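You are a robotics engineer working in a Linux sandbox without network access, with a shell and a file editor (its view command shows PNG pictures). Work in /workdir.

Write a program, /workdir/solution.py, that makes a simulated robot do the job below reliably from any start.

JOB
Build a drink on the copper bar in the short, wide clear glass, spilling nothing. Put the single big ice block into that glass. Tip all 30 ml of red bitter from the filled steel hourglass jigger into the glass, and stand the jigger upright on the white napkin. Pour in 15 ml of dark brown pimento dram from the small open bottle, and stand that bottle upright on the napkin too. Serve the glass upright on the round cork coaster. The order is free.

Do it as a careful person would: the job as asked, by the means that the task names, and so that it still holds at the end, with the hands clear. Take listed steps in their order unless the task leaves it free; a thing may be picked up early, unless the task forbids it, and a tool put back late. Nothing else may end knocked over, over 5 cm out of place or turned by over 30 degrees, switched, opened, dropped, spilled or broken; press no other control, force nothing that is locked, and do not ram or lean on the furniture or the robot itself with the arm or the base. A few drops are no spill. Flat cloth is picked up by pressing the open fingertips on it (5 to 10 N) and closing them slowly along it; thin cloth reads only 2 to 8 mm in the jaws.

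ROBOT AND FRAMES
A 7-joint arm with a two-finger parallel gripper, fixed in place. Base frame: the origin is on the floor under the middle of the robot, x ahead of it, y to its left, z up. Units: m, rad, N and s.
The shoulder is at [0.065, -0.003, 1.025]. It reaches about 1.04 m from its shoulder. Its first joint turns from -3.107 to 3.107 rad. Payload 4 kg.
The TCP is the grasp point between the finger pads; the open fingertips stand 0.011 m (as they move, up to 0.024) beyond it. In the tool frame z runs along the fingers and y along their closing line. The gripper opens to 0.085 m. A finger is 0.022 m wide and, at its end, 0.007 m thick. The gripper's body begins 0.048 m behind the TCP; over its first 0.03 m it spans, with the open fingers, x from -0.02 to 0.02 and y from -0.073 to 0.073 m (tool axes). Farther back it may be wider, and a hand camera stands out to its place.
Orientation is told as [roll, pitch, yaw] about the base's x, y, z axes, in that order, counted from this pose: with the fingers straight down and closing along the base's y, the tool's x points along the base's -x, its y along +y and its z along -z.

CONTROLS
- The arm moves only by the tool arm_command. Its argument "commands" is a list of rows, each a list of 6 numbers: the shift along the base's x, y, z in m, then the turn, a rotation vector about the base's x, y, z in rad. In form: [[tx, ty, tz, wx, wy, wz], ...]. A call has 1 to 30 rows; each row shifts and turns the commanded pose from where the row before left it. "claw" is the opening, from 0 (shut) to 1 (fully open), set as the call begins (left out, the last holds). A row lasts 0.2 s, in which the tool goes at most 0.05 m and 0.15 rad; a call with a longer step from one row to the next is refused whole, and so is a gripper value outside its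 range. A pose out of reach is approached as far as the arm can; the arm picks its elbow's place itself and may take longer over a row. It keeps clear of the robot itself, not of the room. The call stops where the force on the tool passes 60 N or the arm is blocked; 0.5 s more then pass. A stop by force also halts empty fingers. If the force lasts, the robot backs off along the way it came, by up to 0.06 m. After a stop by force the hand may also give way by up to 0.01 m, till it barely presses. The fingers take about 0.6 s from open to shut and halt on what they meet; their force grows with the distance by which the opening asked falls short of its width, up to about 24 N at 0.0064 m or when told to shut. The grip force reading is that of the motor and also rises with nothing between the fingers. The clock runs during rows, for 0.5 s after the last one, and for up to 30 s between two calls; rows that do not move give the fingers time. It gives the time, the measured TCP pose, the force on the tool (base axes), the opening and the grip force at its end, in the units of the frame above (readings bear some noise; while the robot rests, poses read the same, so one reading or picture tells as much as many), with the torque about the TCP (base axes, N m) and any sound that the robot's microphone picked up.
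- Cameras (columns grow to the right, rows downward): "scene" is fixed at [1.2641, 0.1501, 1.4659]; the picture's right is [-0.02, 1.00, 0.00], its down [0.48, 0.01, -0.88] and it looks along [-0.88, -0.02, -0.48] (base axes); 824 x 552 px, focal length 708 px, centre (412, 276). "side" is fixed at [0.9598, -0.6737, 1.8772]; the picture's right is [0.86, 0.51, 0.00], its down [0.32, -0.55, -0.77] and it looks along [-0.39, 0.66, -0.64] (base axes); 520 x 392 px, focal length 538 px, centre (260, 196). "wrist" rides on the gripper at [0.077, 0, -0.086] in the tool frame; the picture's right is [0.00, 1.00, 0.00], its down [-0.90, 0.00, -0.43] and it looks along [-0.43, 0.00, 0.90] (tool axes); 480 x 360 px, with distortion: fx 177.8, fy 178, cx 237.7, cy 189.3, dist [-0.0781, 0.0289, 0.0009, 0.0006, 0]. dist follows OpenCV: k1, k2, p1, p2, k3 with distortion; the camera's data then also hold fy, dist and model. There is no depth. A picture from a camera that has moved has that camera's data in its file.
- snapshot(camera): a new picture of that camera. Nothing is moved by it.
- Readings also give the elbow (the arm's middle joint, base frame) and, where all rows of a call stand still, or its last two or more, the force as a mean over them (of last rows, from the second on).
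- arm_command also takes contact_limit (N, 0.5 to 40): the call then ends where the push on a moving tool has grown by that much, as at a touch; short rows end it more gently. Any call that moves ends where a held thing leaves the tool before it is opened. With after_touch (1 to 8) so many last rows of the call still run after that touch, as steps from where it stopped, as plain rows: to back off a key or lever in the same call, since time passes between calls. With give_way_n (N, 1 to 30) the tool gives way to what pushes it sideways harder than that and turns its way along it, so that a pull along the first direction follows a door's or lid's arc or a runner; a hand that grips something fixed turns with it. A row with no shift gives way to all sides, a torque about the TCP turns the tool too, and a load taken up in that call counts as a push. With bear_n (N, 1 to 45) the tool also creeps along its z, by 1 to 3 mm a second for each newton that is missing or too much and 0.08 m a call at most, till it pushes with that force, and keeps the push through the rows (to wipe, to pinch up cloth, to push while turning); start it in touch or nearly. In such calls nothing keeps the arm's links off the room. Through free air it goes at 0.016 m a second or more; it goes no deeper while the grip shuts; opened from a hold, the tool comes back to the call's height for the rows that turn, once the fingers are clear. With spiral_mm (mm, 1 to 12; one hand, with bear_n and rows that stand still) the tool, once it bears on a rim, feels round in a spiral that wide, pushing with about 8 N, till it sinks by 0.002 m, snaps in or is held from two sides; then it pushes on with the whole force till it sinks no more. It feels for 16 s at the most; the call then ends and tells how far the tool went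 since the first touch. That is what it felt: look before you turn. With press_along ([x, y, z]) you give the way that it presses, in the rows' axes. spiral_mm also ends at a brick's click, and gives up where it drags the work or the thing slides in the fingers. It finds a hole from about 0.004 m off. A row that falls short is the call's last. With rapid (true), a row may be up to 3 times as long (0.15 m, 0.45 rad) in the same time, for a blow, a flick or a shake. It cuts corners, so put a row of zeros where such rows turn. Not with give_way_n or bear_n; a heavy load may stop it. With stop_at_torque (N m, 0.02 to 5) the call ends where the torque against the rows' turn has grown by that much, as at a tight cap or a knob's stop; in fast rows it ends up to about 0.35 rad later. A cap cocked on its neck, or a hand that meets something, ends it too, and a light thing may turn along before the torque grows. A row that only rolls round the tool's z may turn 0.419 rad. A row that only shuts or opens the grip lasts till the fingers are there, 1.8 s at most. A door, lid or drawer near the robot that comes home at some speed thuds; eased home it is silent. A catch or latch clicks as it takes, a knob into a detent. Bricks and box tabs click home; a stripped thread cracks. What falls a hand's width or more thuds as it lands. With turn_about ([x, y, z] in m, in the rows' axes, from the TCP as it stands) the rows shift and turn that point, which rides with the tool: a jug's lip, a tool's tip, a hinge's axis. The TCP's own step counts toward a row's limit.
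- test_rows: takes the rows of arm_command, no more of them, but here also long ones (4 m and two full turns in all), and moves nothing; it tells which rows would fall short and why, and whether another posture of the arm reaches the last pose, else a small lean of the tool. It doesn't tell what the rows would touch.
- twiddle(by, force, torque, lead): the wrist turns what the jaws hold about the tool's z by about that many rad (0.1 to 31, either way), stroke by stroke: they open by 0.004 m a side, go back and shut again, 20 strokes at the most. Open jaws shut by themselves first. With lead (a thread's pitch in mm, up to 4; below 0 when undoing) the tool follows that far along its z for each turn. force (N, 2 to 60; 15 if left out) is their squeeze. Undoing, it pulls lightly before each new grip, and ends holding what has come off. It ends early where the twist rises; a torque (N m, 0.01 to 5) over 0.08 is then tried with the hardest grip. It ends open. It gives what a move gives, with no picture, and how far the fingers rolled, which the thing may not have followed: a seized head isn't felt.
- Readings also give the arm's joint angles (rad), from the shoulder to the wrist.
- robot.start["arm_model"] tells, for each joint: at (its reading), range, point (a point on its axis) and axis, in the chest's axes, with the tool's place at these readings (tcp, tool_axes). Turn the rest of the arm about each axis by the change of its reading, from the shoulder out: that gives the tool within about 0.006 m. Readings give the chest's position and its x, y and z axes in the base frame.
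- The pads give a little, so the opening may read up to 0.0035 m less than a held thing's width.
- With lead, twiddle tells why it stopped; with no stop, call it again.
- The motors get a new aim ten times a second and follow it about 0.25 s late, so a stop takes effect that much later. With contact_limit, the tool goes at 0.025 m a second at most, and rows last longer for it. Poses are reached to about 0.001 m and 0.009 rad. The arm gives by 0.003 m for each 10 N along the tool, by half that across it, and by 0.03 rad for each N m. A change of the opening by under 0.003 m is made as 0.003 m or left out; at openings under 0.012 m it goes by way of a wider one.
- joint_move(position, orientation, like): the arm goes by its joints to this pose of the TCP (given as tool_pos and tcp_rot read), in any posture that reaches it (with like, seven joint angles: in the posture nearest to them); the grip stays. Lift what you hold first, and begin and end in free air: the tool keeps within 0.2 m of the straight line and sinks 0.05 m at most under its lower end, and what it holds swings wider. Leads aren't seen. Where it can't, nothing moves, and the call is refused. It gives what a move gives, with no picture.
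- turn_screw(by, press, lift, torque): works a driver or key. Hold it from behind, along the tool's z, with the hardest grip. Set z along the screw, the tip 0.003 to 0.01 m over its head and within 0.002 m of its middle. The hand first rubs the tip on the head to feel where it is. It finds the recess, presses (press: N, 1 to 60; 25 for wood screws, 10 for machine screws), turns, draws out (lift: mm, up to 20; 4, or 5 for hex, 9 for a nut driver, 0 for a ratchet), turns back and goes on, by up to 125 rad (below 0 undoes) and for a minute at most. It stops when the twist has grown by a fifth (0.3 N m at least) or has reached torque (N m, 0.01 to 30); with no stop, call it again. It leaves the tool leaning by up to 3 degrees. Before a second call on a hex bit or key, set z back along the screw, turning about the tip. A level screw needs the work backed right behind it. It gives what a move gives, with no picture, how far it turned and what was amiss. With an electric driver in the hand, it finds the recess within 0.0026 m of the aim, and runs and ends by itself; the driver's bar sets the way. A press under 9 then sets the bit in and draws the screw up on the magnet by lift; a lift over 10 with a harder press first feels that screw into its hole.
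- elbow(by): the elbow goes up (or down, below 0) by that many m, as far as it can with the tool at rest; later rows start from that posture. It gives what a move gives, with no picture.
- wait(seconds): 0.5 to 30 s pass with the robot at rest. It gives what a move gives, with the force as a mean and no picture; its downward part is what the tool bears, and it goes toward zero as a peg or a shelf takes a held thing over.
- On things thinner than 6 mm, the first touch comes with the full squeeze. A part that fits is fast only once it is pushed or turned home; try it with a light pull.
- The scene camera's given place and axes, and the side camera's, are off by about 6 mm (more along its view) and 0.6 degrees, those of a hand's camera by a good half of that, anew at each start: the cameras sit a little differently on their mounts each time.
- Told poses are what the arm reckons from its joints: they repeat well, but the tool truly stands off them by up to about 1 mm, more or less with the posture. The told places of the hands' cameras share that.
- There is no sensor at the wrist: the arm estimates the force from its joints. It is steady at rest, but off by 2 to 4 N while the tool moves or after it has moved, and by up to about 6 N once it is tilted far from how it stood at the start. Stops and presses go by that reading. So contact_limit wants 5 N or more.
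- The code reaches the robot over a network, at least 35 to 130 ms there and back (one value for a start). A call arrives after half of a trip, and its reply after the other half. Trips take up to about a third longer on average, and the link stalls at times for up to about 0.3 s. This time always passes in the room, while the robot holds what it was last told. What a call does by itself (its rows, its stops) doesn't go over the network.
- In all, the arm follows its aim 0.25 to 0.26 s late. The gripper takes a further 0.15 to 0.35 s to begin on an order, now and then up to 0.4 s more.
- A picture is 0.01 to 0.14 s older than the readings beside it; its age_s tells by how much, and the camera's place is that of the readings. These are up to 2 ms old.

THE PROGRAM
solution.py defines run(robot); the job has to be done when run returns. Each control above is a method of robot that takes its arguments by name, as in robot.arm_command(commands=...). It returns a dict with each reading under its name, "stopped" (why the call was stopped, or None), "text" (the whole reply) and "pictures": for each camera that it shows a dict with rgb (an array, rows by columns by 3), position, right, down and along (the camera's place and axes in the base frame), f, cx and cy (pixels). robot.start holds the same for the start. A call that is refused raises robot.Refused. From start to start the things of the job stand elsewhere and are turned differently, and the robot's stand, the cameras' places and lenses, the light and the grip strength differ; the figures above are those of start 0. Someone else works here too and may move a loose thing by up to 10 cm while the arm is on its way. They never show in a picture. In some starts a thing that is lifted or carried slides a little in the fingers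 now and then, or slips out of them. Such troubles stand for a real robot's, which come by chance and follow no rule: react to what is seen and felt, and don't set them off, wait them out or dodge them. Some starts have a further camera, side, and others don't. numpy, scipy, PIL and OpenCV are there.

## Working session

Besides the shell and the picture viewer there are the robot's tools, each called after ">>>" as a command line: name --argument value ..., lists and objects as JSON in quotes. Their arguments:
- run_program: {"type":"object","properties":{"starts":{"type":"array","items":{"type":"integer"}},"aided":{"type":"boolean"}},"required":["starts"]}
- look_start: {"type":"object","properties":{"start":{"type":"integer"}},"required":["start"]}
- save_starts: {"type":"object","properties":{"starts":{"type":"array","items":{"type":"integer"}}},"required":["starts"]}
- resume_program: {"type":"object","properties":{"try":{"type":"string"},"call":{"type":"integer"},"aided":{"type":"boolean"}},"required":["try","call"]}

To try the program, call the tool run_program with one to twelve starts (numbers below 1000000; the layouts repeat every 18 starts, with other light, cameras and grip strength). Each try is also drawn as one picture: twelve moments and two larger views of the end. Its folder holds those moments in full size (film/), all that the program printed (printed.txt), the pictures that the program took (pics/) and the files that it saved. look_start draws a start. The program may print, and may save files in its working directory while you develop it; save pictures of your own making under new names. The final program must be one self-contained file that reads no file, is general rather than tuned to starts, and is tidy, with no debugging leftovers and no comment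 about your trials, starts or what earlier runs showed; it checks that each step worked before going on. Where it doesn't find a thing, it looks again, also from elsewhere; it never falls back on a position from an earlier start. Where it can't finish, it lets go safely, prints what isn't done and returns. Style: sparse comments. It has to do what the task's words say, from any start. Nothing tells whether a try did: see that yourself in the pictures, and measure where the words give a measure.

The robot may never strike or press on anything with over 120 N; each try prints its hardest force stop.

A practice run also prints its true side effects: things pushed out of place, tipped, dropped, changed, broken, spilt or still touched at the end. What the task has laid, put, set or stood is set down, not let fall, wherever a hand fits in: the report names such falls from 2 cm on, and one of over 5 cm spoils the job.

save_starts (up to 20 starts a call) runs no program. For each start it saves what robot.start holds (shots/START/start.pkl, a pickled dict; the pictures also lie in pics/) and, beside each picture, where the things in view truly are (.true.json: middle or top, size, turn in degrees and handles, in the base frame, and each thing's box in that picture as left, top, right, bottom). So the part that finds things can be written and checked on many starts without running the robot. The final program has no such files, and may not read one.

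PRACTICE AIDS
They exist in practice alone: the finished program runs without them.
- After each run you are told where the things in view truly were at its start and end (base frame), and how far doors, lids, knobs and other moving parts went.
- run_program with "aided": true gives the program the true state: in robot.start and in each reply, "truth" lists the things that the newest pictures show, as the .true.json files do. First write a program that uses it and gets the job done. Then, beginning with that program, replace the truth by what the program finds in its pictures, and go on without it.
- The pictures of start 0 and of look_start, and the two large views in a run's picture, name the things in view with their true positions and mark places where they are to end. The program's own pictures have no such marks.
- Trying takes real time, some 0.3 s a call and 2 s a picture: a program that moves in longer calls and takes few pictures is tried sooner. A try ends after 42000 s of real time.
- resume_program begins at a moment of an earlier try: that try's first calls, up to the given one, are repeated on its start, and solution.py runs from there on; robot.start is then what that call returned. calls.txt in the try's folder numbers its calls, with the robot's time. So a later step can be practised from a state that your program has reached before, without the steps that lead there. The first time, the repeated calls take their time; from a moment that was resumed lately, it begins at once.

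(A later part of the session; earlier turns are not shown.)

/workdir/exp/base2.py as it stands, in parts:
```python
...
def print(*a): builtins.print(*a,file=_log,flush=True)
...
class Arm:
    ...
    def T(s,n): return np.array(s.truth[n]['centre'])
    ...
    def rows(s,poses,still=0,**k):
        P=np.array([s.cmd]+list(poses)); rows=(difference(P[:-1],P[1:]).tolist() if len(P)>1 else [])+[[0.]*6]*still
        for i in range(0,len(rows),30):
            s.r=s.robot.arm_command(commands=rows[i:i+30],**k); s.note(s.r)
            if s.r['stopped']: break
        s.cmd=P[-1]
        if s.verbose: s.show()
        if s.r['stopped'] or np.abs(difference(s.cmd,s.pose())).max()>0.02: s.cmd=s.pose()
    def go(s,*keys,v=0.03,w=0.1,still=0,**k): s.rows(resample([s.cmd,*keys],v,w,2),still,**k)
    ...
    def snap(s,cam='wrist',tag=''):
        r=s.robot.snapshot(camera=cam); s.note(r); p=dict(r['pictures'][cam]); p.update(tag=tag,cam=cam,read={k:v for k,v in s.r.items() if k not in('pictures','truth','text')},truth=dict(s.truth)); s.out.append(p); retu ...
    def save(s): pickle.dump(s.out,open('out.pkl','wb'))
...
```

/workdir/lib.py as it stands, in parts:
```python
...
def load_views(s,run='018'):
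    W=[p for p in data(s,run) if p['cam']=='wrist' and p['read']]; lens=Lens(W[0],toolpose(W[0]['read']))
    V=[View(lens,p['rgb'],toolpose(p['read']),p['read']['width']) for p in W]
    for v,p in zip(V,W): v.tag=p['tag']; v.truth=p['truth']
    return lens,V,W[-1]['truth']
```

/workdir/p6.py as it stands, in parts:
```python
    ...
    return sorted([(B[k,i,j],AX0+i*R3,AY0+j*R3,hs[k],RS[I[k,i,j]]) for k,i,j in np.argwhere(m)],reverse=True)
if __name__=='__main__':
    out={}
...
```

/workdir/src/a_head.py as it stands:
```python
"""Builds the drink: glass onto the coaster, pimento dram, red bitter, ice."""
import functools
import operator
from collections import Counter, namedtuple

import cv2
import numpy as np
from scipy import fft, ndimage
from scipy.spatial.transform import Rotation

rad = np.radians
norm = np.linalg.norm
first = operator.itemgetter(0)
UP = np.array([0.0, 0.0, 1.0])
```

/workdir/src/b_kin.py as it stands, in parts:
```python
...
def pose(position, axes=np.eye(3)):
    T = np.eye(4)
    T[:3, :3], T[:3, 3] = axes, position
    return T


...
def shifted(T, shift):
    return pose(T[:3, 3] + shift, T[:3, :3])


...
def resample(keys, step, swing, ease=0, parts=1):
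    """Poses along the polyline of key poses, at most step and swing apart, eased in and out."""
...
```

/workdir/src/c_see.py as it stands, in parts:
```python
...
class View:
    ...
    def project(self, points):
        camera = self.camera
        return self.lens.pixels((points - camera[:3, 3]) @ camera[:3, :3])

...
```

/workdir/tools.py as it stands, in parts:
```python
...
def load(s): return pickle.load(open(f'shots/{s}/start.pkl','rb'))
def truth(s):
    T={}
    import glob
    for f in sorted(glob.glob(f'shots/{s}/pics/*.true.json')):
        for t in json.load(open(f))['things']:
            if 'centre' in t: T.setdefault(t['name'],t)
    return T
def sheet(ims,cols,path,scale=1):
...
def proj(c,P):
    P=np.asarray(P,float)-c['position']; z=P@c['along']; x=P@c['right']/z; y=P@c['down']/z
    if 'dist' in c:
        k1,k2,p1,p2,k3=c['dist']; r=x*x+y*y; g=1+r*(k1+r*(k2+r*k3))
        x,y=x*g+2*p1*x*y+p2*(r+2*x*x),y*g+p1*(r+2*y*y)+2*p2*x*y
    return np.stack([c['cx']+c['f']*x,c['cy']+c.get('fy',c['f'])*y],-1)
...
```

```bash
cd /workdir && cat lib.py tools.py; sed -n 1,200p runs/019_start0/calls.txt | cut -c1-160 | sed -n '1,12p;70,84p;112,122p'
```

```text
from dev import *
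DRY=True
for f in ('a_head','b_kin','c_see','d_plan','e_arm','f_job'): exec(compile(open(f'/workdir/src/{f}.py').read(),f,'exec'))
NAMES={'rocks glass':'glass','jigger':'jigger','pimento dram bottle':'bottle','ice block':'ice','coaster':'coaster','folded napkin':'napkin'}
class FakeRobot:
    Refused=KeyError
    def __init__(s,n=0): s.start=load(n)
def things(J=None):
    J=J or Job(FakeRobot()); return {k:getattr(J,v) for k,v in NAMES.items()}
def load_views(s,run='018'):
    W=[p for p in data(s,run) if p['cam']=='wrist' and p['read']]; lens=Lens(W[0],toolpose(W[0]['read']))
    V=[View(lens,p['rgb'],toolpose(p['read']),p['read']['width']) for p in W]
    for v,p in zip(V,W): v.tag=p['tag']; v.truth=p['truth']
    return lens,V,W[-1]['truth']
import json,pickle,numpy as np,cv2
KEY=['ice block','rocks glass','jigger','folded napkin','pimento dram bottle','coaster']
def load(s): return pickle.load(open(f'shots/{s}/start.pkl','rb'))
def truth(s):
    T={}
    import glob
    for f in sorted(glob.glob(f'shots/{s}/pics/*.true.json')):
        for t in json.load(open(f))['things']:
            if 'centre' in t: T.setdefault(t['name'],t)
    return T
def sheet(ims,cols,path,scale=1):
    h=max(i.shape[0] for i in ims); w=max(i.shape[1] for i in ims)
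    rows=(len(ims)+cols-1)//cols
    S=np.zeros((rows*h,cols*w,3),np.uint8)
    for k,i in enumerate(ims):
        if i.ndim==2: i=np.dstack([i]*3)
        S[k//cols*h:k//cols*h+i.shape[0],k%cols*w:k%cols*w+i.shape[1]]=i
    if scale!=1: S=cv2.resize(S,None,fx=scale,fy=scale,interpolation=cv2.INTER_AREA if scale<1 else cv2.INTER_CUBIC)
    cv2.imwrite(path,S[:,:,::-1])
def proj(c,P):
    P=np.asarray(P,float)-c['position']; z=P@c['along']; x=P@c['right']/z; y=P@c['down']/z
    if 'dist' in c:
        k1,k2,p1,p2,k3=c['dist']; r=x*x+y*y; g=1+r*(k1+r*(k2+r*k3))
        x,y=x*g+2*p1*x*y+p2*(r+2*x*x),y*g+p1*(r+2*y*y)+2*p2*x*y
    return np.stack([c['cx']+c['f']*x,c['cy']+c.get('fy',c['f'])*y],-1)
def billboard(c,xy,z0,z1,hw,res=0.00033,grid=True,gam=0.7):
    d=np.r_[xy,0]-c['position']; d[2]=0; d/=np.linalg.norm(d); r=np.array([d[1],-d[0],0])
    u=np.arange(-hw,hw,res); z=np.arange(z1,z0,-res)
    P=np.r_[xy,0.945]+u[None,:,None]*r+z[:,None,None]*np.array([0,0,1.])
    uv=proj(c,P).astype(np.float32)
    im=cv2.remap(c['rgb'],uv[...,0],uv[...,1],cv2.INTER_CUBIC)
    im=(255*(im/255.)**gam).astype(np.uint8)
    if grid:
        for k in np.arange(np.ceil(z0*100),z1*100):
            y=int((z1-k/100)/res); cv2.line(im,(0,y),(12,y),(0,255,0),1); cv2.putText(im,str(int(k*10)),(14,y+4),0,0.35,(0,255,0))
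            for j in np.arange(np.ceil(-hw*100),hw*100): im[min(y,len(im)-1),min(int((j/100+hw)/res),im.shape[1]-1)]=(0,255,0) if j else (255,255,0)
    return im
1 7.5 s joint_move
2 8.3 s arm_command
3 8.4 s snapshot
4 10.0 s joint_move
5 10.8 s arm_command
6 10.8 s snapshot
7 12.7 s joint_move
8 13.5 s arm_command
9 13.6 s snapshot
10 15.2 s joint_move
11 16.0 s arm_command
12 16.1 s snapshot
70 89.3 s joint_move
71 90.1 s arm_command
72 90.2 s snapshot
73 92.0 s joint_move
74 92.8 s arm_command
75 92.9 s snapshot
76 94.6 s joint_move
77 95.4 s arm_command
78 95.5 s snapshot
79 97.2 s joint_move
80 98.0 s arm_command
81 98.1 s snapshot
82 100.9 s joint_move
83 101.7 s arm_command
84 101.8 s snapshot
112 165.2 s snapshot
113 166.6 s arm_command
114 166.7 s snapshot
115 168.3 s arm_command
116 168.4 s snapshot
117 169.6 s arm_command
118 172.6 s arm_command
119 174.2 s arm_command
120 177.4 s arm_command
121 177.5 s snapshot
122 178.7 s arm_command
```

```bash
cd /workdir && grep -l "ice block" exp/e*.py; for f in $(grep -l "ice block" exp/e*.py); do echo == $f; cat $f | cut -c1-260; done | head -90; for d in runs/0*_start0; do echo $d $(head -c 200 $d/printed.txt | head -2 | tr '\n' ' ' | cut -c1-120); done
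```

```text
exp/e13.py
== exp/e13.py
def views():
    V=[]
    def polar(r,a,z,p,da=0): V.append(pose([0.065+r*np.cos(rad(a)),r*np.sin(rad(a)),z],aim(rad(a+da),rad(p))))
    for a in (-45,-22,0,22,45,65): polar(0.33,a,1.34,28)
    for a in (52,35,17,0,-17,-35): polar(0.50,a,1.33,24)
    for a in (-30,-10,10,28,42): polar(0.68,a,1.34,42)
    for a in (45,20,-5): polar(0.42,a,1.33,50,70)
    for a in (-30,-5,20): polar(0.42,a,1.33,50,-70)
    for a in (45,22,0,-22): polar(0.36,a,1.21,25)
    for a in (-15,5,25): polar(0.56,a,1.2,14)
    for a in (30,10,-10): polar(0.48,a,1.2,0,120)
    for a in (-10,10,30): polar(0.48,a,1.2,0,-120)
    return V
def run(robot):
    a=Arm(robot); a.verbose=False; t0=time.time()
    for c,p in robot.start['pictures'].items(): a.out.append(dict(p,tag='start',cam=c,read={},truth=dict(a.truth)))
    for k,T in enumerate(views()):
        a.jm(T); a.rows([],1); a.snap('wrist',k)
    a.save()
    for n,z,p in (('pimento dram bottle',1.2,12),('coaster',1.12,0),('ice block',1.12,0),('rocks glass',1.13,0),('jigger',1.16,0)):
        c=a.T(n); az=np.arctan2(c[1],c[0]); R=aim(az,rad(p))
        top=pose([c[0],c[1],1.24]-heading(az)*0.04,aim(az,rad(22)))
        try: a.jm(top)
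        except SystemExit: continue
        a.go(pose([c[0],c[1],z],R),still=1); a.snap('wrist',n); a.go(top); a.save()
    print(time.time()-t0); a.save()
runs/002_start0 ['Refused', 'start'] [{'name': 'ice block', 'centre': [0.704, 0.167, 0.976], 'size': [0.046, 0.046, 0.062], 'yaw': -93.0
runs/003_start0 t 1.9 p [0.3499 0.2501 1.2196] err [-0.1 0.1 -0.4] [ 0. -0. -1.] F [-0.8, 1.0, 1.1] T [-0.14, 0.0, -0.11] w 0.0852 0.0
runs/004_start0 t 4.0 p [0.3591 0.2007 1.1997] err [-0.9 0.7 -0.3] [3.5916 2.6647 0.2674] F [2.0, 1.6, 1.0] T [-0.12, 0.41, -0.06] w 0
runs/005_start0 at 8.6 [ -0.1 -0.1 -19.4] 0 90.0 0.0852 0.0 [1.1, 1.1, 1.5] None [0.52 0.02 0.948] grip 10.6 [ -0.1 -0.1 -19.6] 0 90
runs/006_start0
runs/007_start0
runs/008_start0
runs/009_start0
runs/010_start0
runs/011_start0
runs/012_start0
runs/013_start0
runs/014_start0
runs/015_start0
runs/019_start0 The drink is built and served.
```

```bash
cd /workdir && sed -n '186,204p' runs/019_start0/calls.txt; ls runs/019_start0/pics | tail -24 | head -12; cat exp/base2.py | head -120
```

```text
186 301.6 s snapshot
187 302.8 s arm_command
188 305.8 s arm_command
189 307.6 s arm_command
190 310.4 s arm_command
191 310.4 s snapshot
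192 312.9 s arm_command
193 313.0 s snapshot
194 314.2 s arm_command
195 318.9 s arm_command
196 320.1 s arm_command
197 322.3 s arm_command
198 324.3 s arm_command
199 326.1 s arm_command
200 326.2 s snapshot
201 328.0 s joint_move
202 328.8 s arm_command
203 328.9 s snapshot
204 330.7 s joint_move
253_wrist.json
253_wrist.png
256_wrist.json
256_wrist.png
259_wrist.json
259_wrist.png
262_wrist.json
262_wrist.png
266_wrist.json
266_wrist.png
269_wrist.json
269_wrist.png
import pickle, builtins
np.set_printoptions(precision=4,suppress=True,linewidth=200)
_log=open('log.txt','w')
def print(*a): builtins.print(*a,file=_log,flush=True)
Z=0.945
JIG=np.array([[0,.019],[.048,.0105],[.123,.0205]]); BOT=np.array([[0,.041],[.097,.041],[.11,.038],[.12,.033],[.13,.026],[.14,.019],[.15,.014],[.156,.013],[.19,.013]])
def pour_pose(prof,zg,al,az,t,g,back,rim,gap=0.008,floor=0.03):
    u=heading(az); H,rl=prof[-1]
    z=np.linspace(0,H,60); r=np.interp(z,*prof.T)
    x=(z-H)*np.sin(t)+(r-rl)*np.cos(t)-back; h=(z-H)*np.cos(t)-(r-rl)*np.sin(t)
    lift=max(rim+gap-h[x>-0.038-gap].min(),Z+floor-h.min())
    lip=np.r_[g[:2],lift]-u*back
    ax=u*np.sin(t)+UP*np.cos(t); l=u*np.cos(t)-UP*np.sin(t)
    return pose(lip-ax*(H-zg)-l*rl,aim(az,al-t))
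class Arm:
    def __init__(s,robot):
        s.robot=robot; s.r=robot.start; s.out=[]; s.truth={}
        s.kin=Chain(s.r if 'arm_model' in s.r else START)
        s.note(s.r); s.cmd=s.pose(); s.verbose=True
    def note(s,r):
        for t in r.get('truth') or []:
            if 'centre' in t: s.truth[t['name']]=t
    def T(s,n): return np.array(s.truth[n]['centre'])
    def pose(s): return pose(s.r['tool_pos'],Rotation.from_euler('xyz',s.r['tcp_rot']).as_matrix()@np.diag([-1.,1,-1]))
    def q(s): return np.array(s.r['joint angles'])
    def show(s,tag=''):
        r=s.r
        print(tag,'t',r['t'],np.round(s.pose()[:3,3],3),'err',np.round(difference(s.cmd,s.pose())*1e3,1),'F',r.get('mean force',r['force']),'w',r['width'],r['gripper_force'],'q',np.round(r['joint angles'],2),[l for l in r['text'].split('\n') if not l.startswith(('t:','tool_pos','tcp_rot','force','mean force','wrist_t','width','gripper_f','joint','elbow','chest'))])
    def rows(s,poses,still=0,**k):
        P=np.array([s.cmd]+list(poses)); rows=(difference(P[:-1],P[1:]).tolist() if len(P)>1 else [])+[[0.]*6]*still
        for i in range(0,len(rows),30):
            s.r=s.robot.arm_command(commands=rows[i:i+30],**k); s.note(s.r)
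            if s.r['stopped']: break
        s.cmd=P[-1]
        if s.verbose: s.show()
        if s.r['stopped'] or np.abs(difference(s.cmd,s.pose())).max()>0.02: s.cmd=s.pose()
    def go(s,*keys,v=0.03,w=0.1,still=0,**k): s.rows(resample([s.cmd,*keys],v,w,2),still,**k)
    def by(s,d,**k): s.go(shifted(s.cmd,np.array(d)),**k)
    def jm(s,T,like=None):
        if like is None:
            i,q=s.kin.postures([T]); like=q[np.argmin(np.abs(q-s.q()).max(1)-np.minimum(s.kin.slack(q),0.3)*3)]
        print('like',np.round(like,2))
        s.r=s.robot.joint_move(position=T[:3,3].tolist(),orientation=Rotation.from_matrix(T[:3,:3]@np.diag([-1.,1,-1])).as_euler('xyz').tolist(),like=like.tolist()); s.note(s.r); s.cmd=T; s.show('jm')
    def plan(s,keys):
        i,q=s.kin.postures([keys[0]]); p=resample(keys,0.03,0.12); Q,good=s.kin.follow(q,[p]*len(q)); print('good',np.round(good,2)); return q[np.argmax(np.minimum(good,0.2)-0.02*np.abs(q-s.q()).max(1))]
    def grip(s,c,n=5): s.rows([],n,claw=c)
    def snap(s,cam='wrist',tag=''):
        r=s.robot.snapshot(camera=cam); s.note(r); p=dict(r['pictures'][cam]); p.update(tag=tag,cam=cam,read={k:v for k,v in s.r.items() if k not in('pictures','truth','text')},truth=dict(s.truth)); s.out.append(p); return p
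    def save(s): pickle.dump(s.out,open('out.pkl','wb'))
START= {'arm_model': {'at': [1.00636, 0.32952, -0.00087, 0.83444, -0.00122, 1.97711, 2.1314], 'range': [[-3.05433, 3.05433], [-2.19911, 2.19911], [-3.05433, 3.05433], [0.03491, 2.53073], [-3.05433, 3.05433], [-2.04204, 2.04204], [-3.05433, 3.05433]], 'point': [[0.06, 0.0, -0.1284], [0.0645, -0.0029, 0.0], [0.1063, 0.0512, 0.1991], [0.1374, 0.1121, 0.3981], [0.2343, 0.2773, 0.4806], [0.2861, 0.3597, 0.5225], [0.2858, 0.3599, 0.3551]], 'axis': [[0.0, 0.0, 1.0], [-0.8449, 0.535, 0.0], [-0.1731, -0.2733, -0.9462], [-0.8453, 0.5343, 0.0003], [-0.4908, -0.7763, -0.3957], [-0.8456, 0.5338, 0.0015], [0.001, -0.0012, 1.0]], 'slides': [False, False, False, False, False, False, False], 'tcp': [0.2856, 0.3601, 0.213], 'tool_axes': [[-1.0, 0.0026, 0.001], [0.0026, 1.0, 0.0012], [-0.001, 0.0012, -1.0]]}, 'chest position': [-0.0001, 0.0001, 1.0249]}
import time, os
def start_no(): return int(os.getcwd().split('start')[-1].split('/')[0])
def project(c,P):
    P=np.asarray(P,float)-c['position']; z=P@c['along']; x=P@c['right']/z; y=P@c['down']/z
    if 'dist' in c:
        k1,k2,p1,p2,k3=c['dist']; r=x*x+y*y; g=1+r*(k1+r*(k2+r*k3))
        x,y=x*g+2*p1*x*y+p2*(r+2*x*x),y*g+p1*(r+2*y*y)+2*p2*x*y
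    return np.stack([c['cx']+c['f']*x,c['cy']+c.get('fy',c['f'])*y],-1)
def tilted(prof,hold,az,beta,t,g,back,rim,gap=0.006,floor=0.015):
    """hold: tool pose in the thing's frame (hand azimuth 0)"""
    u=heading(az); H,rl=prof[-1]
    back=max(back,(H+0.01)*0.93+back-H*np.sin(min(t,np.pi/2))-rl*np.cos(min(t,np.pi/2)))
    z=np.linspace(0,H,60); r=np.interp(z,*prof.T)
    x=(z-H)*np.sin(t)+(r-rl)*np.cos(t)-back; h=(z-H)*np.cos(t)-(r-rl)*np.sin(t)
    lift=max((rim+gap-h-3*np.maximum(0,-0.038-gap-x)).max(),Z+floor-h.min())
    R=turn(az*UP)@turn([0,t,0])
    return pose(np.r_[g[:2],lift]-u*back-R@[rl,0,H],R@turn(beta*UP))@hold
def jm(s,T,like=None):
    i,q=s.kin.postures([T]); q=q[np.argsort(np.abs(q-s.q()).sum(1)*0.2-np.minimum(s.kin.slack(q),0.3)*3+(q[:,5]<0)*3)]
    for l in ([] if like is None else [like])+list(q):
        try: s.r=s.robot.joint_move(position=T[:3,3].tolist(),orientation=Rotation.from_matrix(T[:3,:3]@np.diag([-1.,1,-1])).as_euler('xyz').tolist(),like=l.tolist())
        except s.robot.Refused as e: print('refused',np.round(l,2),e); continue
        s.note(s.r); s.cmd=T; s.show('jm'); return
    raise SystemExit
Arm.jm=jm
```

```bash
cd /workdir && cat > exp/e14.py <<'E'
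def run(robot):
    a=Arm(robot); a.verbose=False
    a.snap('wrist','over'); T0=a.pose(); g=a.T('rocks glass'); print(g,a.truth['rocks glass'],a.truth['ice block'],T0)
    y=T0[:3,1]; x=T0[:3,0]
    top=pose([g[0],g[1],1.058],T0[:3,:3]); a.go(pose([g[0],g[1],T0[2,3]],T0[:3,:3]),top,v=0.01)
    for d in (0,-0.001,0.001,-0.002,0.002,-0.003,0.003):
        a.go(shifted(top,d*y),v=0.01); a.rows([],2); f0=np.array(a.r['force'])
        a.rows(resample([a.cmd,shifted(a.cmd,-0.04*UP)],0.003,0.1),contact_limit=6); p=a.pose()[:3,3]; st=a.r['stopped']; a.rows([],2)
        a.snap('wrist',d); a.snap('scene',d)
        print(d,p,np.array(a.r['force'])-f0,a.r['wrist_torque'],bool(st),a.truth['rocks glass']['centre'],a.truth['rocks glass']['tilt'],a.truth['ice block']['centre'],a.r['width'])
        a.go(pose(np.r_[a.cmd[:2,3],1.058],T0[:3,:3]),v=0.01)
    a.save()
E
cat src/a_head.py src/b_kin.py exp/base2.py exp/e14.py > solution.py; python -m py_compile solution.py
```

```text
(no output)
```

>>> resume_program --try "019_start0" --call 194 --aided true

```text
start 0: the program ran to its end; ended at 355 s after 51 calls; force stops 0; side effects: ice block is still touched; picture: runs/020_start0/film.png
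truly, at the start (base frame, m): ice block middle [0.704, 0.167, 0.976], turned -93.0 degrees; rocks glass top [0.421, 0.162, 0.957], turned 90.0 degrees; jigger middle [0.375, 0.298, 1.006], turned 153.0 degrees; rocks glass middle [0.421, 0.162, 0.986], turned 90.0 degrees; folded napkin middle [0.627, 0.427, 0.948], turned -83.0 degrees; pimento dram bottle middle [0.489, -0.184, 1.04], turned 33.0 degrees; coaster middle [0.52, 0.02, 0.948], turned 166.0 degrees; medium shaker tin middle [0.325, 0.457, 1.03], turned 90.0 degrees; shaker lid middle [0.434, 0.478, 1.082], turned 90.0 degrees; cobbler shaker middle [0.435, 0.478, 0.998], turned 90.0 degrees; cut mixing glass middle [0.325, 0.554, 1.013], turned 90.0 degrees; large shaker tin middle [0.404, 0.58, 1.034], turned 90.0 degrees; salt tube cap middle [0.365, 0.646, 1.026], turned 90.0 degrees; dropper cap middle [0.415, 0.641, 1.005], turned 90.0 degrees; salt tube middle [0.365, 0.646, 0.989], turned 90.0 degrees; dropper cap middle [0.455, 0.644, 1.005], turned 110.0 degrees
truly, at the end (base frame, m): ice block middle [0.521, 0.018, 1.028], turned -88.0 degrees; rocks glass top [0.522, 0.019, 0.963], turned 93.0 degrees; jigger middle [0.569, 0.356, 1.013], turned -178.0 degrees; rocks glass middle [0.522, 0.019, 0.992], turned 93.0 degrees; folded napkin middle [0.627, 0.427, 0.948], turned -83.0 degrees; pimento dram bottle middle [0.669, 0.435, 1.047], turned 76.0 degrees; coaster middle [0.519, 0.019, 0.948], turned 166.0 degrees; mixing tin middle [0.378, 0.046, 1.009], turned 90.0 degrees; cocktail strainer middle [0.68, 0.029, 0.952], turned 102.0 degrees; ice cube middle [0.65, -0.163, 0.962], turned 87.0 degrees; ice cube middle [0.609, -0.186, 0.962], turned 158.0 degrees; ice tub middle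 [0.65, -0.21, 0.976], turned 90.0 degrees; ice cube middle [0.65, -0.21, 0.962], turned 89.0 degrees; ice cube middle [0.691, -0.186, 0.962], turned 28.0 degrees; ice cube middle [0.609, -0.233, 0.962], turned -153.0 degrees; ice cube middle [0.691, -0.233, 0.962], turned -24.0 degrees
truly, parts that move: torch igniter slides from 0 (shut) to 4 (open) mm: -0 at the start, -0 to -0 on the way, -0 at the end; torch gas knob turns from 0 (shut) to 90 (open) degrees: 0 at the start, 0 to 0 on the way, 0 at the end
```

```bash
cd /workdir; cat runs/020_start0/log.txt | cut -c1-260; python - <<'E'
import pickle
from tools import *
O=pickle.load(open('runs/020_start0/out.pkl','rb'))
W=[p['rgb'] for p in O if p['cam']=='wrist']
S=[p for p in O if p['cam']=='scene']
uv=proj(S[0],[0.522,0.02,1.03]).astype(int)
cr=[cv2.resize(p['rgb'][uv[1]-67:uv[1]+68,uv[0]-90:uv[0]+90],(480,360),interpolation=cv2.INTER_CUBIC) for p in S]
sheet(W[:3]+cr[:3],3,'v/a.png')
E
```

```text
[0.521 0.02  0.993] {'name': 'rocks glass', 'centre': [0.521, 0.02, 0.993], 'size': [0.077, 0.075, 0.083], 'yaw': 93.0, 'tilt': 0, 'foot_top_z': [0.951, 1.034]} {'name': 'ice block', 'centre': [0.52, 0.02, 1.094], 'size': [0.046, 0.046, 0.062], 'yaw': -88.0, '
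 [ 0.04   -0.9992  0.009   0.0197]
 [ 0.1721 -0.002  -0.9851  1.1235]
 [ 0.      0.      0.      1.    ]]
0 [0.5212 0.0199 1.0499] [-1.2  2.   1.5] [-0.06, -0.08, -0.18] True [0.522, 0.02, 0.992] 0 [0.522, 0.02, 1.02] 0.046
-0.001 [0.5211 0.0207 1.0498] [ 0.1 -1.6  2.5] [-0.16, -0.05, -0.11] True [0.522, 0.021, 0.993] 0 [0.521, 0.021, 1.02] 0.046
0.001 [0.5211 0.0189 1.0499] [ 0.6 -0.4  3.5] [-0.23, 0.29, -0.16] True [0.522, 0.02, 0.993] 0 [0.522, 0.019, 1.02] 0.046
-0.002 [0.5213 0.0218 1.0499] [0.3 0.  2.6] [-0.19, 0.04, -0.05] True [0.522, 0.021, 0.993] 0 [0.522, 0.022, 1.02] 0.046
0.002 [0.5209 0.0187 1.05  ] [-1.1 -0.4  3.3] [-0.24, 0.11, -0.04] True [0.522, 0.02, 0.993] 0 [0.521, 0.019, 1.02] 0.046
-0.003 [0.5212 0.0222 1.0502] [-0.5 -0.6  2.1] [0.19, 0.11, -0.1] True [0.522, 0.021, 0.993] 0 [0.521, 0.023, 1.02] 0.046
0.003 [0.5207 0.0182 1.0502] [-1.2  0.5  1.4] [-0.34, -0.07, 0.01] True [0.522, 0.02, 0.993] 0 [0.521, 0.019, 1.02] 0.046
```

View /workdir/v/a.png

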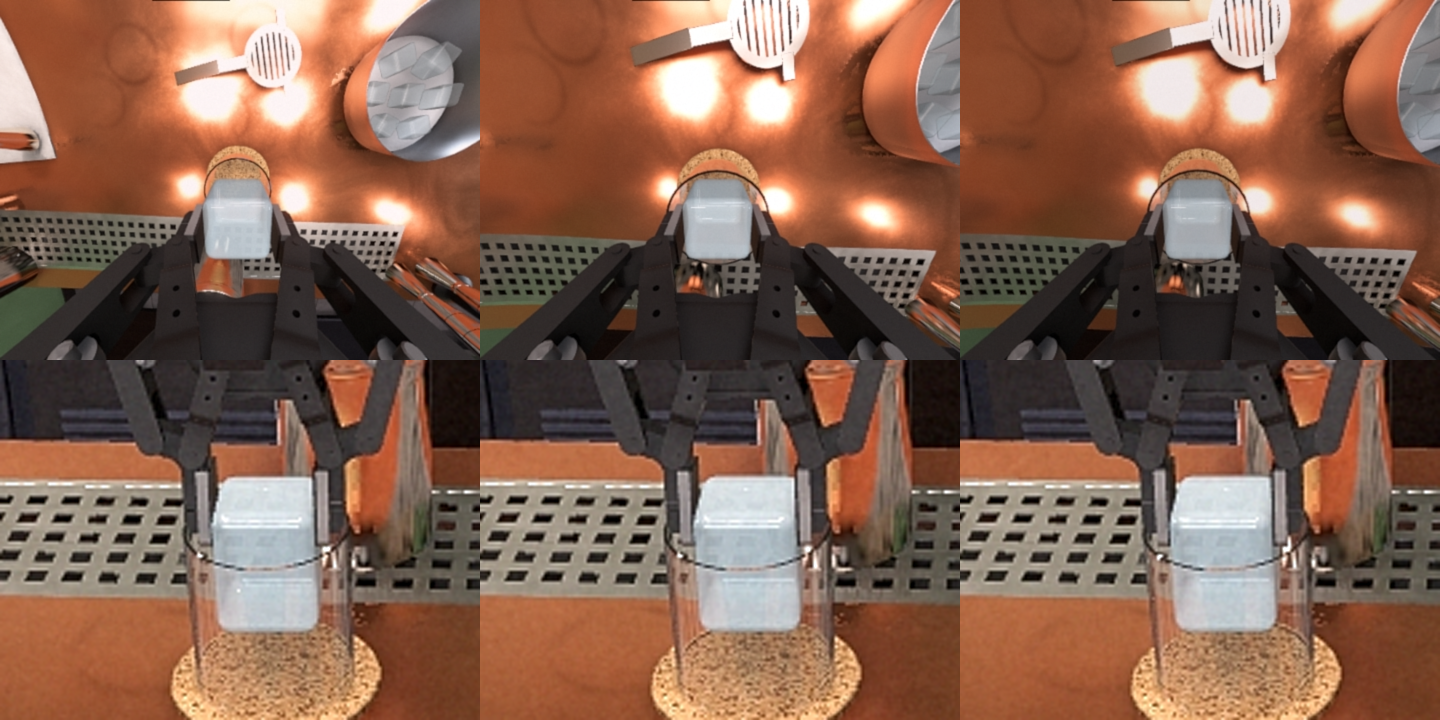

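```bash
cd /workdir && ls runs/017_start72; cat dev.py; ls -t *.py | head -30; for s in 72 90 108 126 144 162 180 198 216 234 252 270; do echo $s $(grep -c . runs/017_start$s/log.txt) $(grep -E "^(stop|back|settled|bottle moved)" runs/017_start$s/log.txt | cut -c1-110 | tr '\n' '|'); done
```

```text
calls.txt
film
film.png
log.txt
out.pkl
pics
printed.txt
solution.py
import pickle,numpy as np,cv2,time,sys
from tools import *
np.set_printoptions(precision=4,suppress=True,linewidth=200)
DS=[18,20,22,23,25,27,29,30,31,32,34,35]
def data(s,run='018'): return pickle.load(open(f'runs/{run}_start{s}/out.pkl','rb'))
def wrist(s): return [p for p in data(s) if p['cam']=='wrist']
def handmask(W):
    G=np.array([cv2.cvtColor(p['rgb'],cv2.COLOR_RGB2GRAY) for p in W]).astype(np.float32)
    return G
def warp(p,img,xs,ys,z,interp=cv2.INTER_LINEAR):
    X,Y=np.meshgrid(xs,ys,indexing='ij'); P=np.stack([X,Y,np.full_like(X,z)],-1)
    d=(P-p['position'])@p['along']; uv=proj(p,P).astype(np.float32)
    r2=((P-p['position'])**2).sum(-1)/d**2-1
    uv[(d<0.02)|(r2>4)]=-100
    return cv2.remap(img,uv[...,0],uv[...,1],interp,borderValue=0),uv
from scipy.spatial.transform import Rotation
from scipy import ndimage, optimize
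norm=np.linalg.norm; Z=0.945
def toolpose(r):
    T=np.eye(4); T[:3,:3]=Rotation.from_euler('xyz',r['tcp_rot']).as_matrix()@np.diag([-1.,1,-1]); T[:3,3]=r['tool_pos']; return T
def rays(p):
    h,w=p['rgb'].shape[:2]; uv=np.stack(np.meshgrid(np.arange(w),np.arange(h)),-1).astype(np.float32)
    K=np.array([[p['f'],0,p['cx']],[0,p.get('fy',p['f']),p['cy']],[0,0,1]])
    xy=cv2.undistortPointsIter(uv.reshape(-1,1,2),K,np.array(p.get('dist',[0]*5),float),None,None,(3,30,1e-6)).reshape(h,w,2)
    return np.dstack([xy,np.ones((h,w))])
def hand(p):
    T=toolpose(p['read']); C=np.array([p['right'],p['down'],p['along']]).T
    d=rays(p)@(T[:3,:3].T@C).T; o=T[:3,:3].T@(p['position']-T[:3,3]); m=np.zeros(d.shape[:2],bool); w=p['read']['width']/2
    for x in (0.016,0,-0.014):
        t=(x-o[0])/np.minimum(d[...,0],-1e-6); y=np.abs(o[1]+t*d[...,1]); z=o[2]+t*d[...,2]
        m|=(z<0.016)&(y>w-0.005-np.maximum(0,-0.022-z)*0.8)&(y<w+0.014+np.maximum(0,-0.012-z)*1.0)|(z<-0.045)&(y<0.09)
    m[:3]=1
    return m
solution.py
t10.py
t13.py
t12.py
t11.py
t8.py
t9.py
t7.py
t6.py
lib.py
t5.py
t4.py
t3.py
t2.py
p6v.py
p6.py
p5.py
p4.py
p3.py
p2.py
p1.py
t1.py
dev.py
k2.py
k1.py
tools.py
72 48 stop 1.05|back 78.1 3170 [26.6 0.5 -5.7] 64 0.0787 [-1.78 -3.69 -4.96] 0.97 None|settled 79.9 3206 [26.4 1.5 -5.3] 64 0.0787 [-1.52 -3.17 -4.23] 0.99 None|
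90 43 stop 1.25|back 72.2 3205 [26.5 -0. -5.3] 64 0.0792 [-1.83 -3.45 -4.42] 0.98 None|settled 73.9 3226 [26.7 0.5 -5.8] 64 0.0792 [-2. -2.68 -3.37] 0.98 None|
108 17 stop 0.25|back 58.5 582 [26.8 -0.6 -1.6] 64 0.0792 [-0.95 -1.5 -2.16] 1.0 None|settled 60.3 588 [26.9 -0.5 -1.4] 64 0.0792 [-1.08 -1.64 -2.3 ] 1.0 None|
126 38 stop 0.45|back 73.7 2273 [ 0.1 -0.3 3.9] 62 0.0775 [-0.78 -1.44 -2.14] 1.0 None|settled 75.7 2339 [ 0.2 -0.6 4. ] 62 0.0775 [-1.18 -1.88 -2.6 ] 1.0 None|
144 59 stop 0.65|back 91.9 3427 [27.3 -0.2 -2.3] 64 0.0792 [-1.22 -2.41 -3.24] 1.0 None|settled 93.7 3451 [27.4 -0.3 -2. ] 64 0.0792 [-1.1 -2.23 -3.04] 1.0 None|
162 43 stop 0.85|back 85.8 3303 [26. -0.2 -0.1] 64 0.0785 [-1.62 -3.3 -4.37] 1.0 None|settled 87.6 3338 [25.9 -0.4 -0. ] 64 0.0785 [-1.44 -3. -4.02] 1.0 None|
180 48 stop 1.05|back 76.8 3016 [26.8 -0.1 -1.8] 64 0.0792 [-1.62 -3.21 -4.23] 1.0 None|settled 78.5 3037 [26.7 -0.1 -1.6] 64 0.0792 [-1.66 -2.45 -3.18] 1.0 None|
198 61 stop 1.25|back 92.8 1878 [27.4 0.2 -2.3] 64 0.0792 [-0.93 -1.62 -2.49] 1.0 None|settled 94.5 1885 [27. 0.4 -1.9] 64 0.0792 [-1.07 -1.76 -2.64] 1.0 None|
216 35 stop 0.25|back 67.6 1701 [27.6 0.4 -5.1] 64 0.0792 [-0.88 -1.4 -2.12] 0.99 None|settled 69.4 1709 [27.6 -0.3 -4.8] 64 0.0792 [-0.95 -1.47 -2.19] 0.99 None|
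234 29 stop 0.45|back 55.4 1812 [27.1 0.1 -5.5] 64 0.0792 [-1.91 -3.55 -4.53] 0.98 None|settled 57.1 1869 [27.2 -0.3 -5.2] 64 0.0792 [-1.61 -3.12 -4.07] 0.98 None|
252 47 stop 0.65|back 83.4 3304 [27.2 0.3 -5.8] 64 0.0792 [-1.42 -2.3 -3.08] 1.0 None|settled 85.2 3330 [27.2 -0.1 -5.6] 64 0.0792 [-1.32 -2.06 -2.78] 1.0 None|
270 61 stop 0.85|back 96.9 3462 [25.9 0.5 -2.8] 64 0.0785 [-0.62 -1.62 -2.31] 0.99 None|settled 98.7 3468 [27.1 0.8 -3. ] 64 0.0785 [-0.53 -1.52 -2.21] 1.0 None|
```

```bash
cd /workdir && grep -l "017" *.py; for f in $(grep -l "017" *.py); do echo == $f; cat $f | cut -c1-250; done | head -80
```

```text
t4.py
== t4.py
from lib import *
B=things()['pimento dram bottle']
def slid(T,at,x):
    """x rows: along the axis, ahead, aside, turn about tool y"""
    y=T[:3,1]; ax=at[:3,2]; R=turn(x[:,3:]*y); out=np.tile(at,(len(x),1,1))
    out[:,:3,:3]=R@at[:3,:3]; out[:,:3,3]=T[:3,3]+(R@(at[:3,3]-T[:3,3]+x[:,:3]@np.array([ax,np.cross(ax,y),y]))[...,None])[...,0]
    return out
X=lattice(np.arange(-0.044,0.011,0.002),span(0.012,0.002),[0],rad(span(24,2)))
for s in range(72,271,18):
    lens,V,tr=load_views(s,'017'); g=[v for v in V if v.tag=='grip']
    if not g: continue
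    g=g[0]; at=pose(np.r_[g.truth['pimento dram bottle']['centre'][:2],BAR]); rel=np.linalg.inv(g.tool)@at
    def draw(x):
        lens.mount=m0@mounted(np.r_[x,0,0,0]); return [drawn(g,B,at[None],True)]
    m0=lens.mount; x=settle([(g,B)],draw,np.array([.003,.003,.004]),(8,4,3)); draw(x)
    o=[]
    for v in V:
        if v.tag in ('grip',30,64,84,'settled'):
            t0=time.time(); P=slid(v.tool,v.tool@rel,X); sc,seen=agreement(v,B,P,True); k=np.argmax(sc-0.001*norm(X/[.002,.002,1,rad(2)],axis=1)); k0=np.argmin(norm(X,axis=1))
            o.append('%s %s %.2f/%.2f'%(v.tag,np.round(X[k][[0,1,3]]*[1e3,1e3,57.3]).astype(int),sc[k],sc[k0]))
    print(s,np.round(x*1e3,1),*o,round(time.time()-t0,2))
```

```bash
cd /workdir && cat > g1.py <<'E'
from lib import *
def floor(v,g,z=0.965,R=0.04,res=0.0005):
    xs=np.arange(-R,R,res); X,Y=np.meshgrid(xs,xs)
    P=np.stack([g[0]+X,g[1]-Y,0*X+z],-1); uv=v.project(P.reshape(-1,3)).reshape(X.shape+(2,)).astype(np.float32)
    return cv2.remap(v.rgb,uv[...,0],uv[...,1],cv2.INTER_CUBIC)
if __name__=='__main__':
    ims=[]
    for s in range(72,271,18):
        lens,V,tr=load_views(s,'017'); tags=[v.tag for v in V]; print(s,tags)
        pick=[tags.index(64),tags.index(84),tags.index('back')-2,tags.index('back')-1,tags.index('back'),tags.index('settled'),tags.index('final'),tags.index('near')]
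        for i in pick:
            im=floor(V[i],V[i].truth['rocks glass']['centre']); cv2.putText(im,f'{s} {tags[i]}',(2,12),0,0.4,(0,255,0)); ims.append(im)
    sheet(ims[:48],8,'v/a.png'); sheet(ims[48:],8,'v/b.png')
E
python g1.py | cut -c1-330
```

```text
72 ['', '', '', '', 'empty', '', 'pre', 'grip', 30, 64, 84, 85.0, 85.0, 86.0, 86.0, 87.0, 87.6, 87.6, 87.6, 88.2, 88.2, 88.2, 88.2, 88.8, 88.8, 89.4, 89.4, 89.4, 89.4, 89.4, 89.4, 89.4, 90.0, 90.0, 90.0, 90.6, 90.6, 90.6, 91.2, 91.2, 91.2, 91.2, 91.2, 'back', 'settled', 'final', 'near', 'held', 'dumped']
90 ['', '', '', '', 'empty', '', 'pre', 'grip', 30, 64, 84, 85.0, 86.0, 87.0, 87.6, 87.6, 88.2, 88.8, 88.8, 89.4, 89.4, 89.4, 89.4, 89.4, 89.4, 90.0, 90.0, 90.0, 90.0, 90.6, 90.6, 90.6, 90.6, 90.6, 90.6, 90.6, 90.6, 90.6, 'back', 'settled', 'final', 'near', 'held', 'dumped']
108 ['', '', '', '', 'empty', '', 'pre', 'grip', 30, 64, 84, 85.0, 'back', 'settled', 'final', 'near', 'held', 'dumped']
126 ['', '', '', '', 'empty', '', 'pre', 'grip', 30, 64, 84, 85.0, 86.0, 87.0, 87.6, 88.2, 88.8, 89.4, 89.4, 89.4, 89.4, 90.0, 90.0, 90.0, 90.6, 90.6, 90.6, 91.2, 91.2, 91.8, 92.4, 92.4, 92.4, 'back', 'settled', 'final', 'near', 'held', 'dumped']
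144 ['', '', '', '', 'empty', '', 'pre', 'grip', 30, 64, 84, 85.0, 86.0, 86.0, 87.0, 87.0, 87.6, 88.2, 88.8, 88.8, 88.8, 88.8, 89.4, 89.4, 89.4, 89.4, 90.0, 90.0, 90.0, 90.6, 90.6, 90.6, 90.6, 90.6, 90.6, 90.6, 90.6, 90.6, 90.6, 90.6, 91.2, 91.2, 91.2, 91.2, 91.8, 91.8, 91.8, 91.8, 91.8, 91.8, 91.8, 91.8, 91.8, 91.8, 'back', 'se
162 ['', '', '', '', 'empty', '', 'pre', 'grip', 30, 64, 84, 85.0, 86.0, 86.0, 86.0, 86.0, 87.0, 87.0, 87.0, 87.0, 87.0, 87.0, 87.6, 87.6, 87.6, 87.6, 87.6, 87.6, 88.2, 88.2, 88.2, 88.2, 88.8, 88.8, 88.8, 88.8, 88.8, 88.8, 'back', 'settled', 'final', 'near', 'held', 'dumped']
180 ['', '', '', '', 'empty', '', 'pre', 'grip', 30, 64, 84, 85.0, 86.0, 86.0, 86.0, 86.0, 86.0, 87.0, 87.0, 87.6, 87.6, 88.2, 88.2, 88.2, 88.2, 88.8, 88.8, 88.8, 89.4, 89.4, 89.4, 89.4, 90.0, 90.0, 90.0, 90.0, 90.0, 90.6, 90.6, 90.6, 90.6, 90.6, 90.6, 'back', 'settled', 'final', 'near', 'held', 'dumped']
198 ['', '', '', '', 'empty', '', 'pre', 'grip', 30, 64, 84, 85.0, 85.0, 85.0, 85.0, 85.0, 85.0, 85.0, 86.0, 86.0, 86.0, 86.0, 86.0, 86.0, 86.6, 86.6, 86.6, 86.6, 86.6, 86.6, 86.6, 87.2, 87.2, 87.2, 87.2, 87.2, 87.8, 87.8, 87.8, 87.8, 87.8, 87.8, 87.8, 87.8, 87.8, 87.8, 87.8, 87.8, 87.8, 87.8, 87.8, 88.4, 88.4, 88.4, 88.4, 89.0,
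216 ['', '', '', '', 'empty', '', 'pre', 'grip', 30, 64, 84, 85.0, 86.0, 87.0, 87.6, 88.2, 88.2, 88.8, 88.8, 88.8, 89.4, 89.4, 89.4, 89.4, 89.4, 90.0, 90.6, 90.6, 90.6, 90.6, 'back', 'settled', 'final', 'near', 'held', 'dumped']
234 ['', '', '', '', 'empty', '', 'pre', 'grip', 30, 64, 84, 85.0, 86.0, 86.0, 87.0, 87.6, 88.2, 88.2, 88.8, 89.4, 90.0, 90.6, 91.2, 91.2, 'back', 'settled', 'final', 'near', 'held', 'dumped']
252 ['', '', '', '', 'empty', '', 'pre', 'grip', 30, 64, 84, 85.0, 85.0, 85.0, 85.0, 85.0, 86.0, 86.0, 86.0, 86.0, 86.6, 86.6, 86.6, 86.6, 87.2, 87.8, 87.8, 87.8, 87.8, 87.8, 87.8, 87.8, 87.8, 87.8, 87.8, 87.8, 88.4, 88.4, 88.4, 88.4, 88.4, 88.4, 'back', 'settled', 'final', 'near', 'held', 'dumped']
270 ['', '', '', '', 'empty', '', 'pre', 'grip', 30, 64, 84, 85.0, 86.0, 86.0, 86.0, 87.0, 87.0, 87.0, 87.0, 87.6, 87.6, 87.6, 87.6, 87.6, 87.6, 87.6, 87.6, 88.2, 88.8, 88.8, 89.4, 90.0, 90.0, 90.6, 91.2, 91.2, 91.8, 91.8, 91.8, 91.8, 91.8, 91.8, 91.8, 92.4, 92.4, 92.4, 93.0, 93.0, 93.0, 93.0, 93.0, 93.0, 93.0, 93.0, 93.0, 93.6,
```

View /workdir/v/a.png

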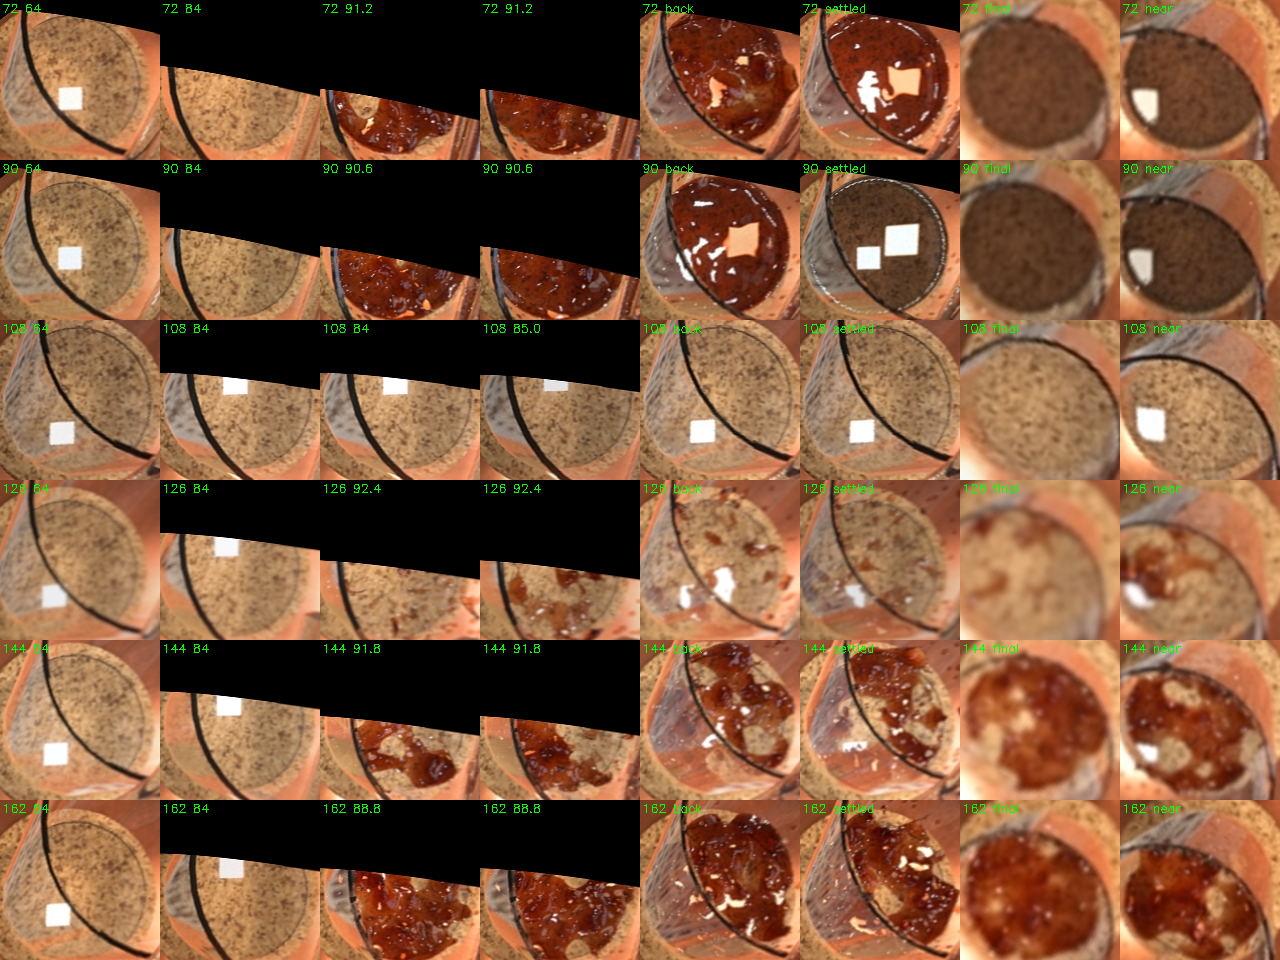

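View /workdir/v/b.png

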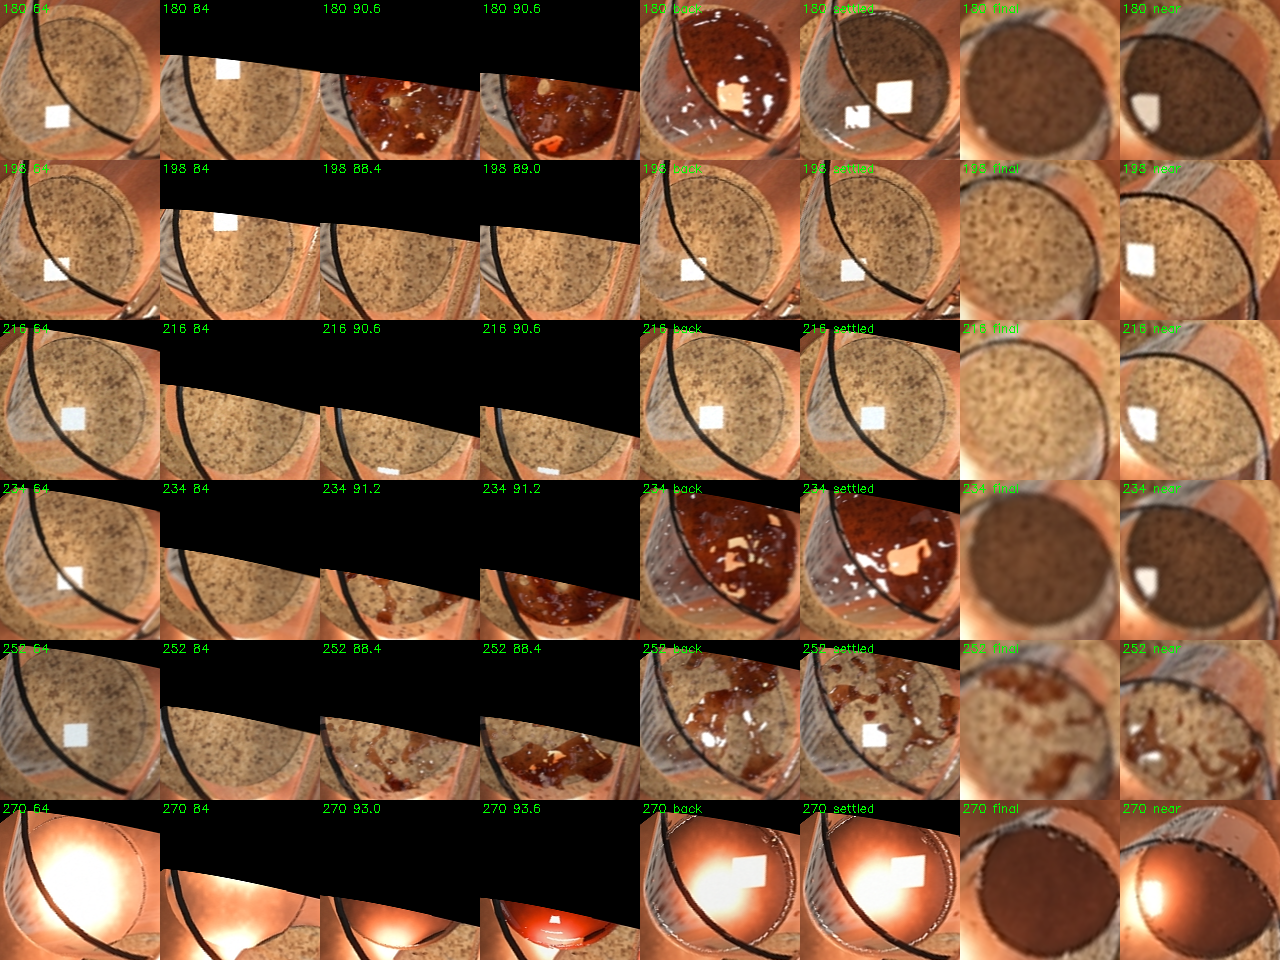

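```bash
cd /workdir && cat > g2.py <<'E'
from lib import *
ims=[]
for s,n in ((144,18),(234,8),(162,12)):
    lens,V,tr=load_views(s,'017'); tags=[v.tag for v in V]; e=tags.index('back')
    idx=np.linspace(e-n*(2 if s!=234 else 1),e-1,8).round().astype(int)
    for i in idx:
        im=cv2.resize(V[i].rgb[:150,130:370],None,fx=1.5,fy=1.5,interpolation=cv2.INTER_CUBIC); cv2.putText(im,f'{s} {tags[i]} #{i}',(2,215),0,0.5,(0,255,0)); ims.append(im)
sheet(ims,4,'v/a.png')
E
python g2.py
```

```text
(no output)
```

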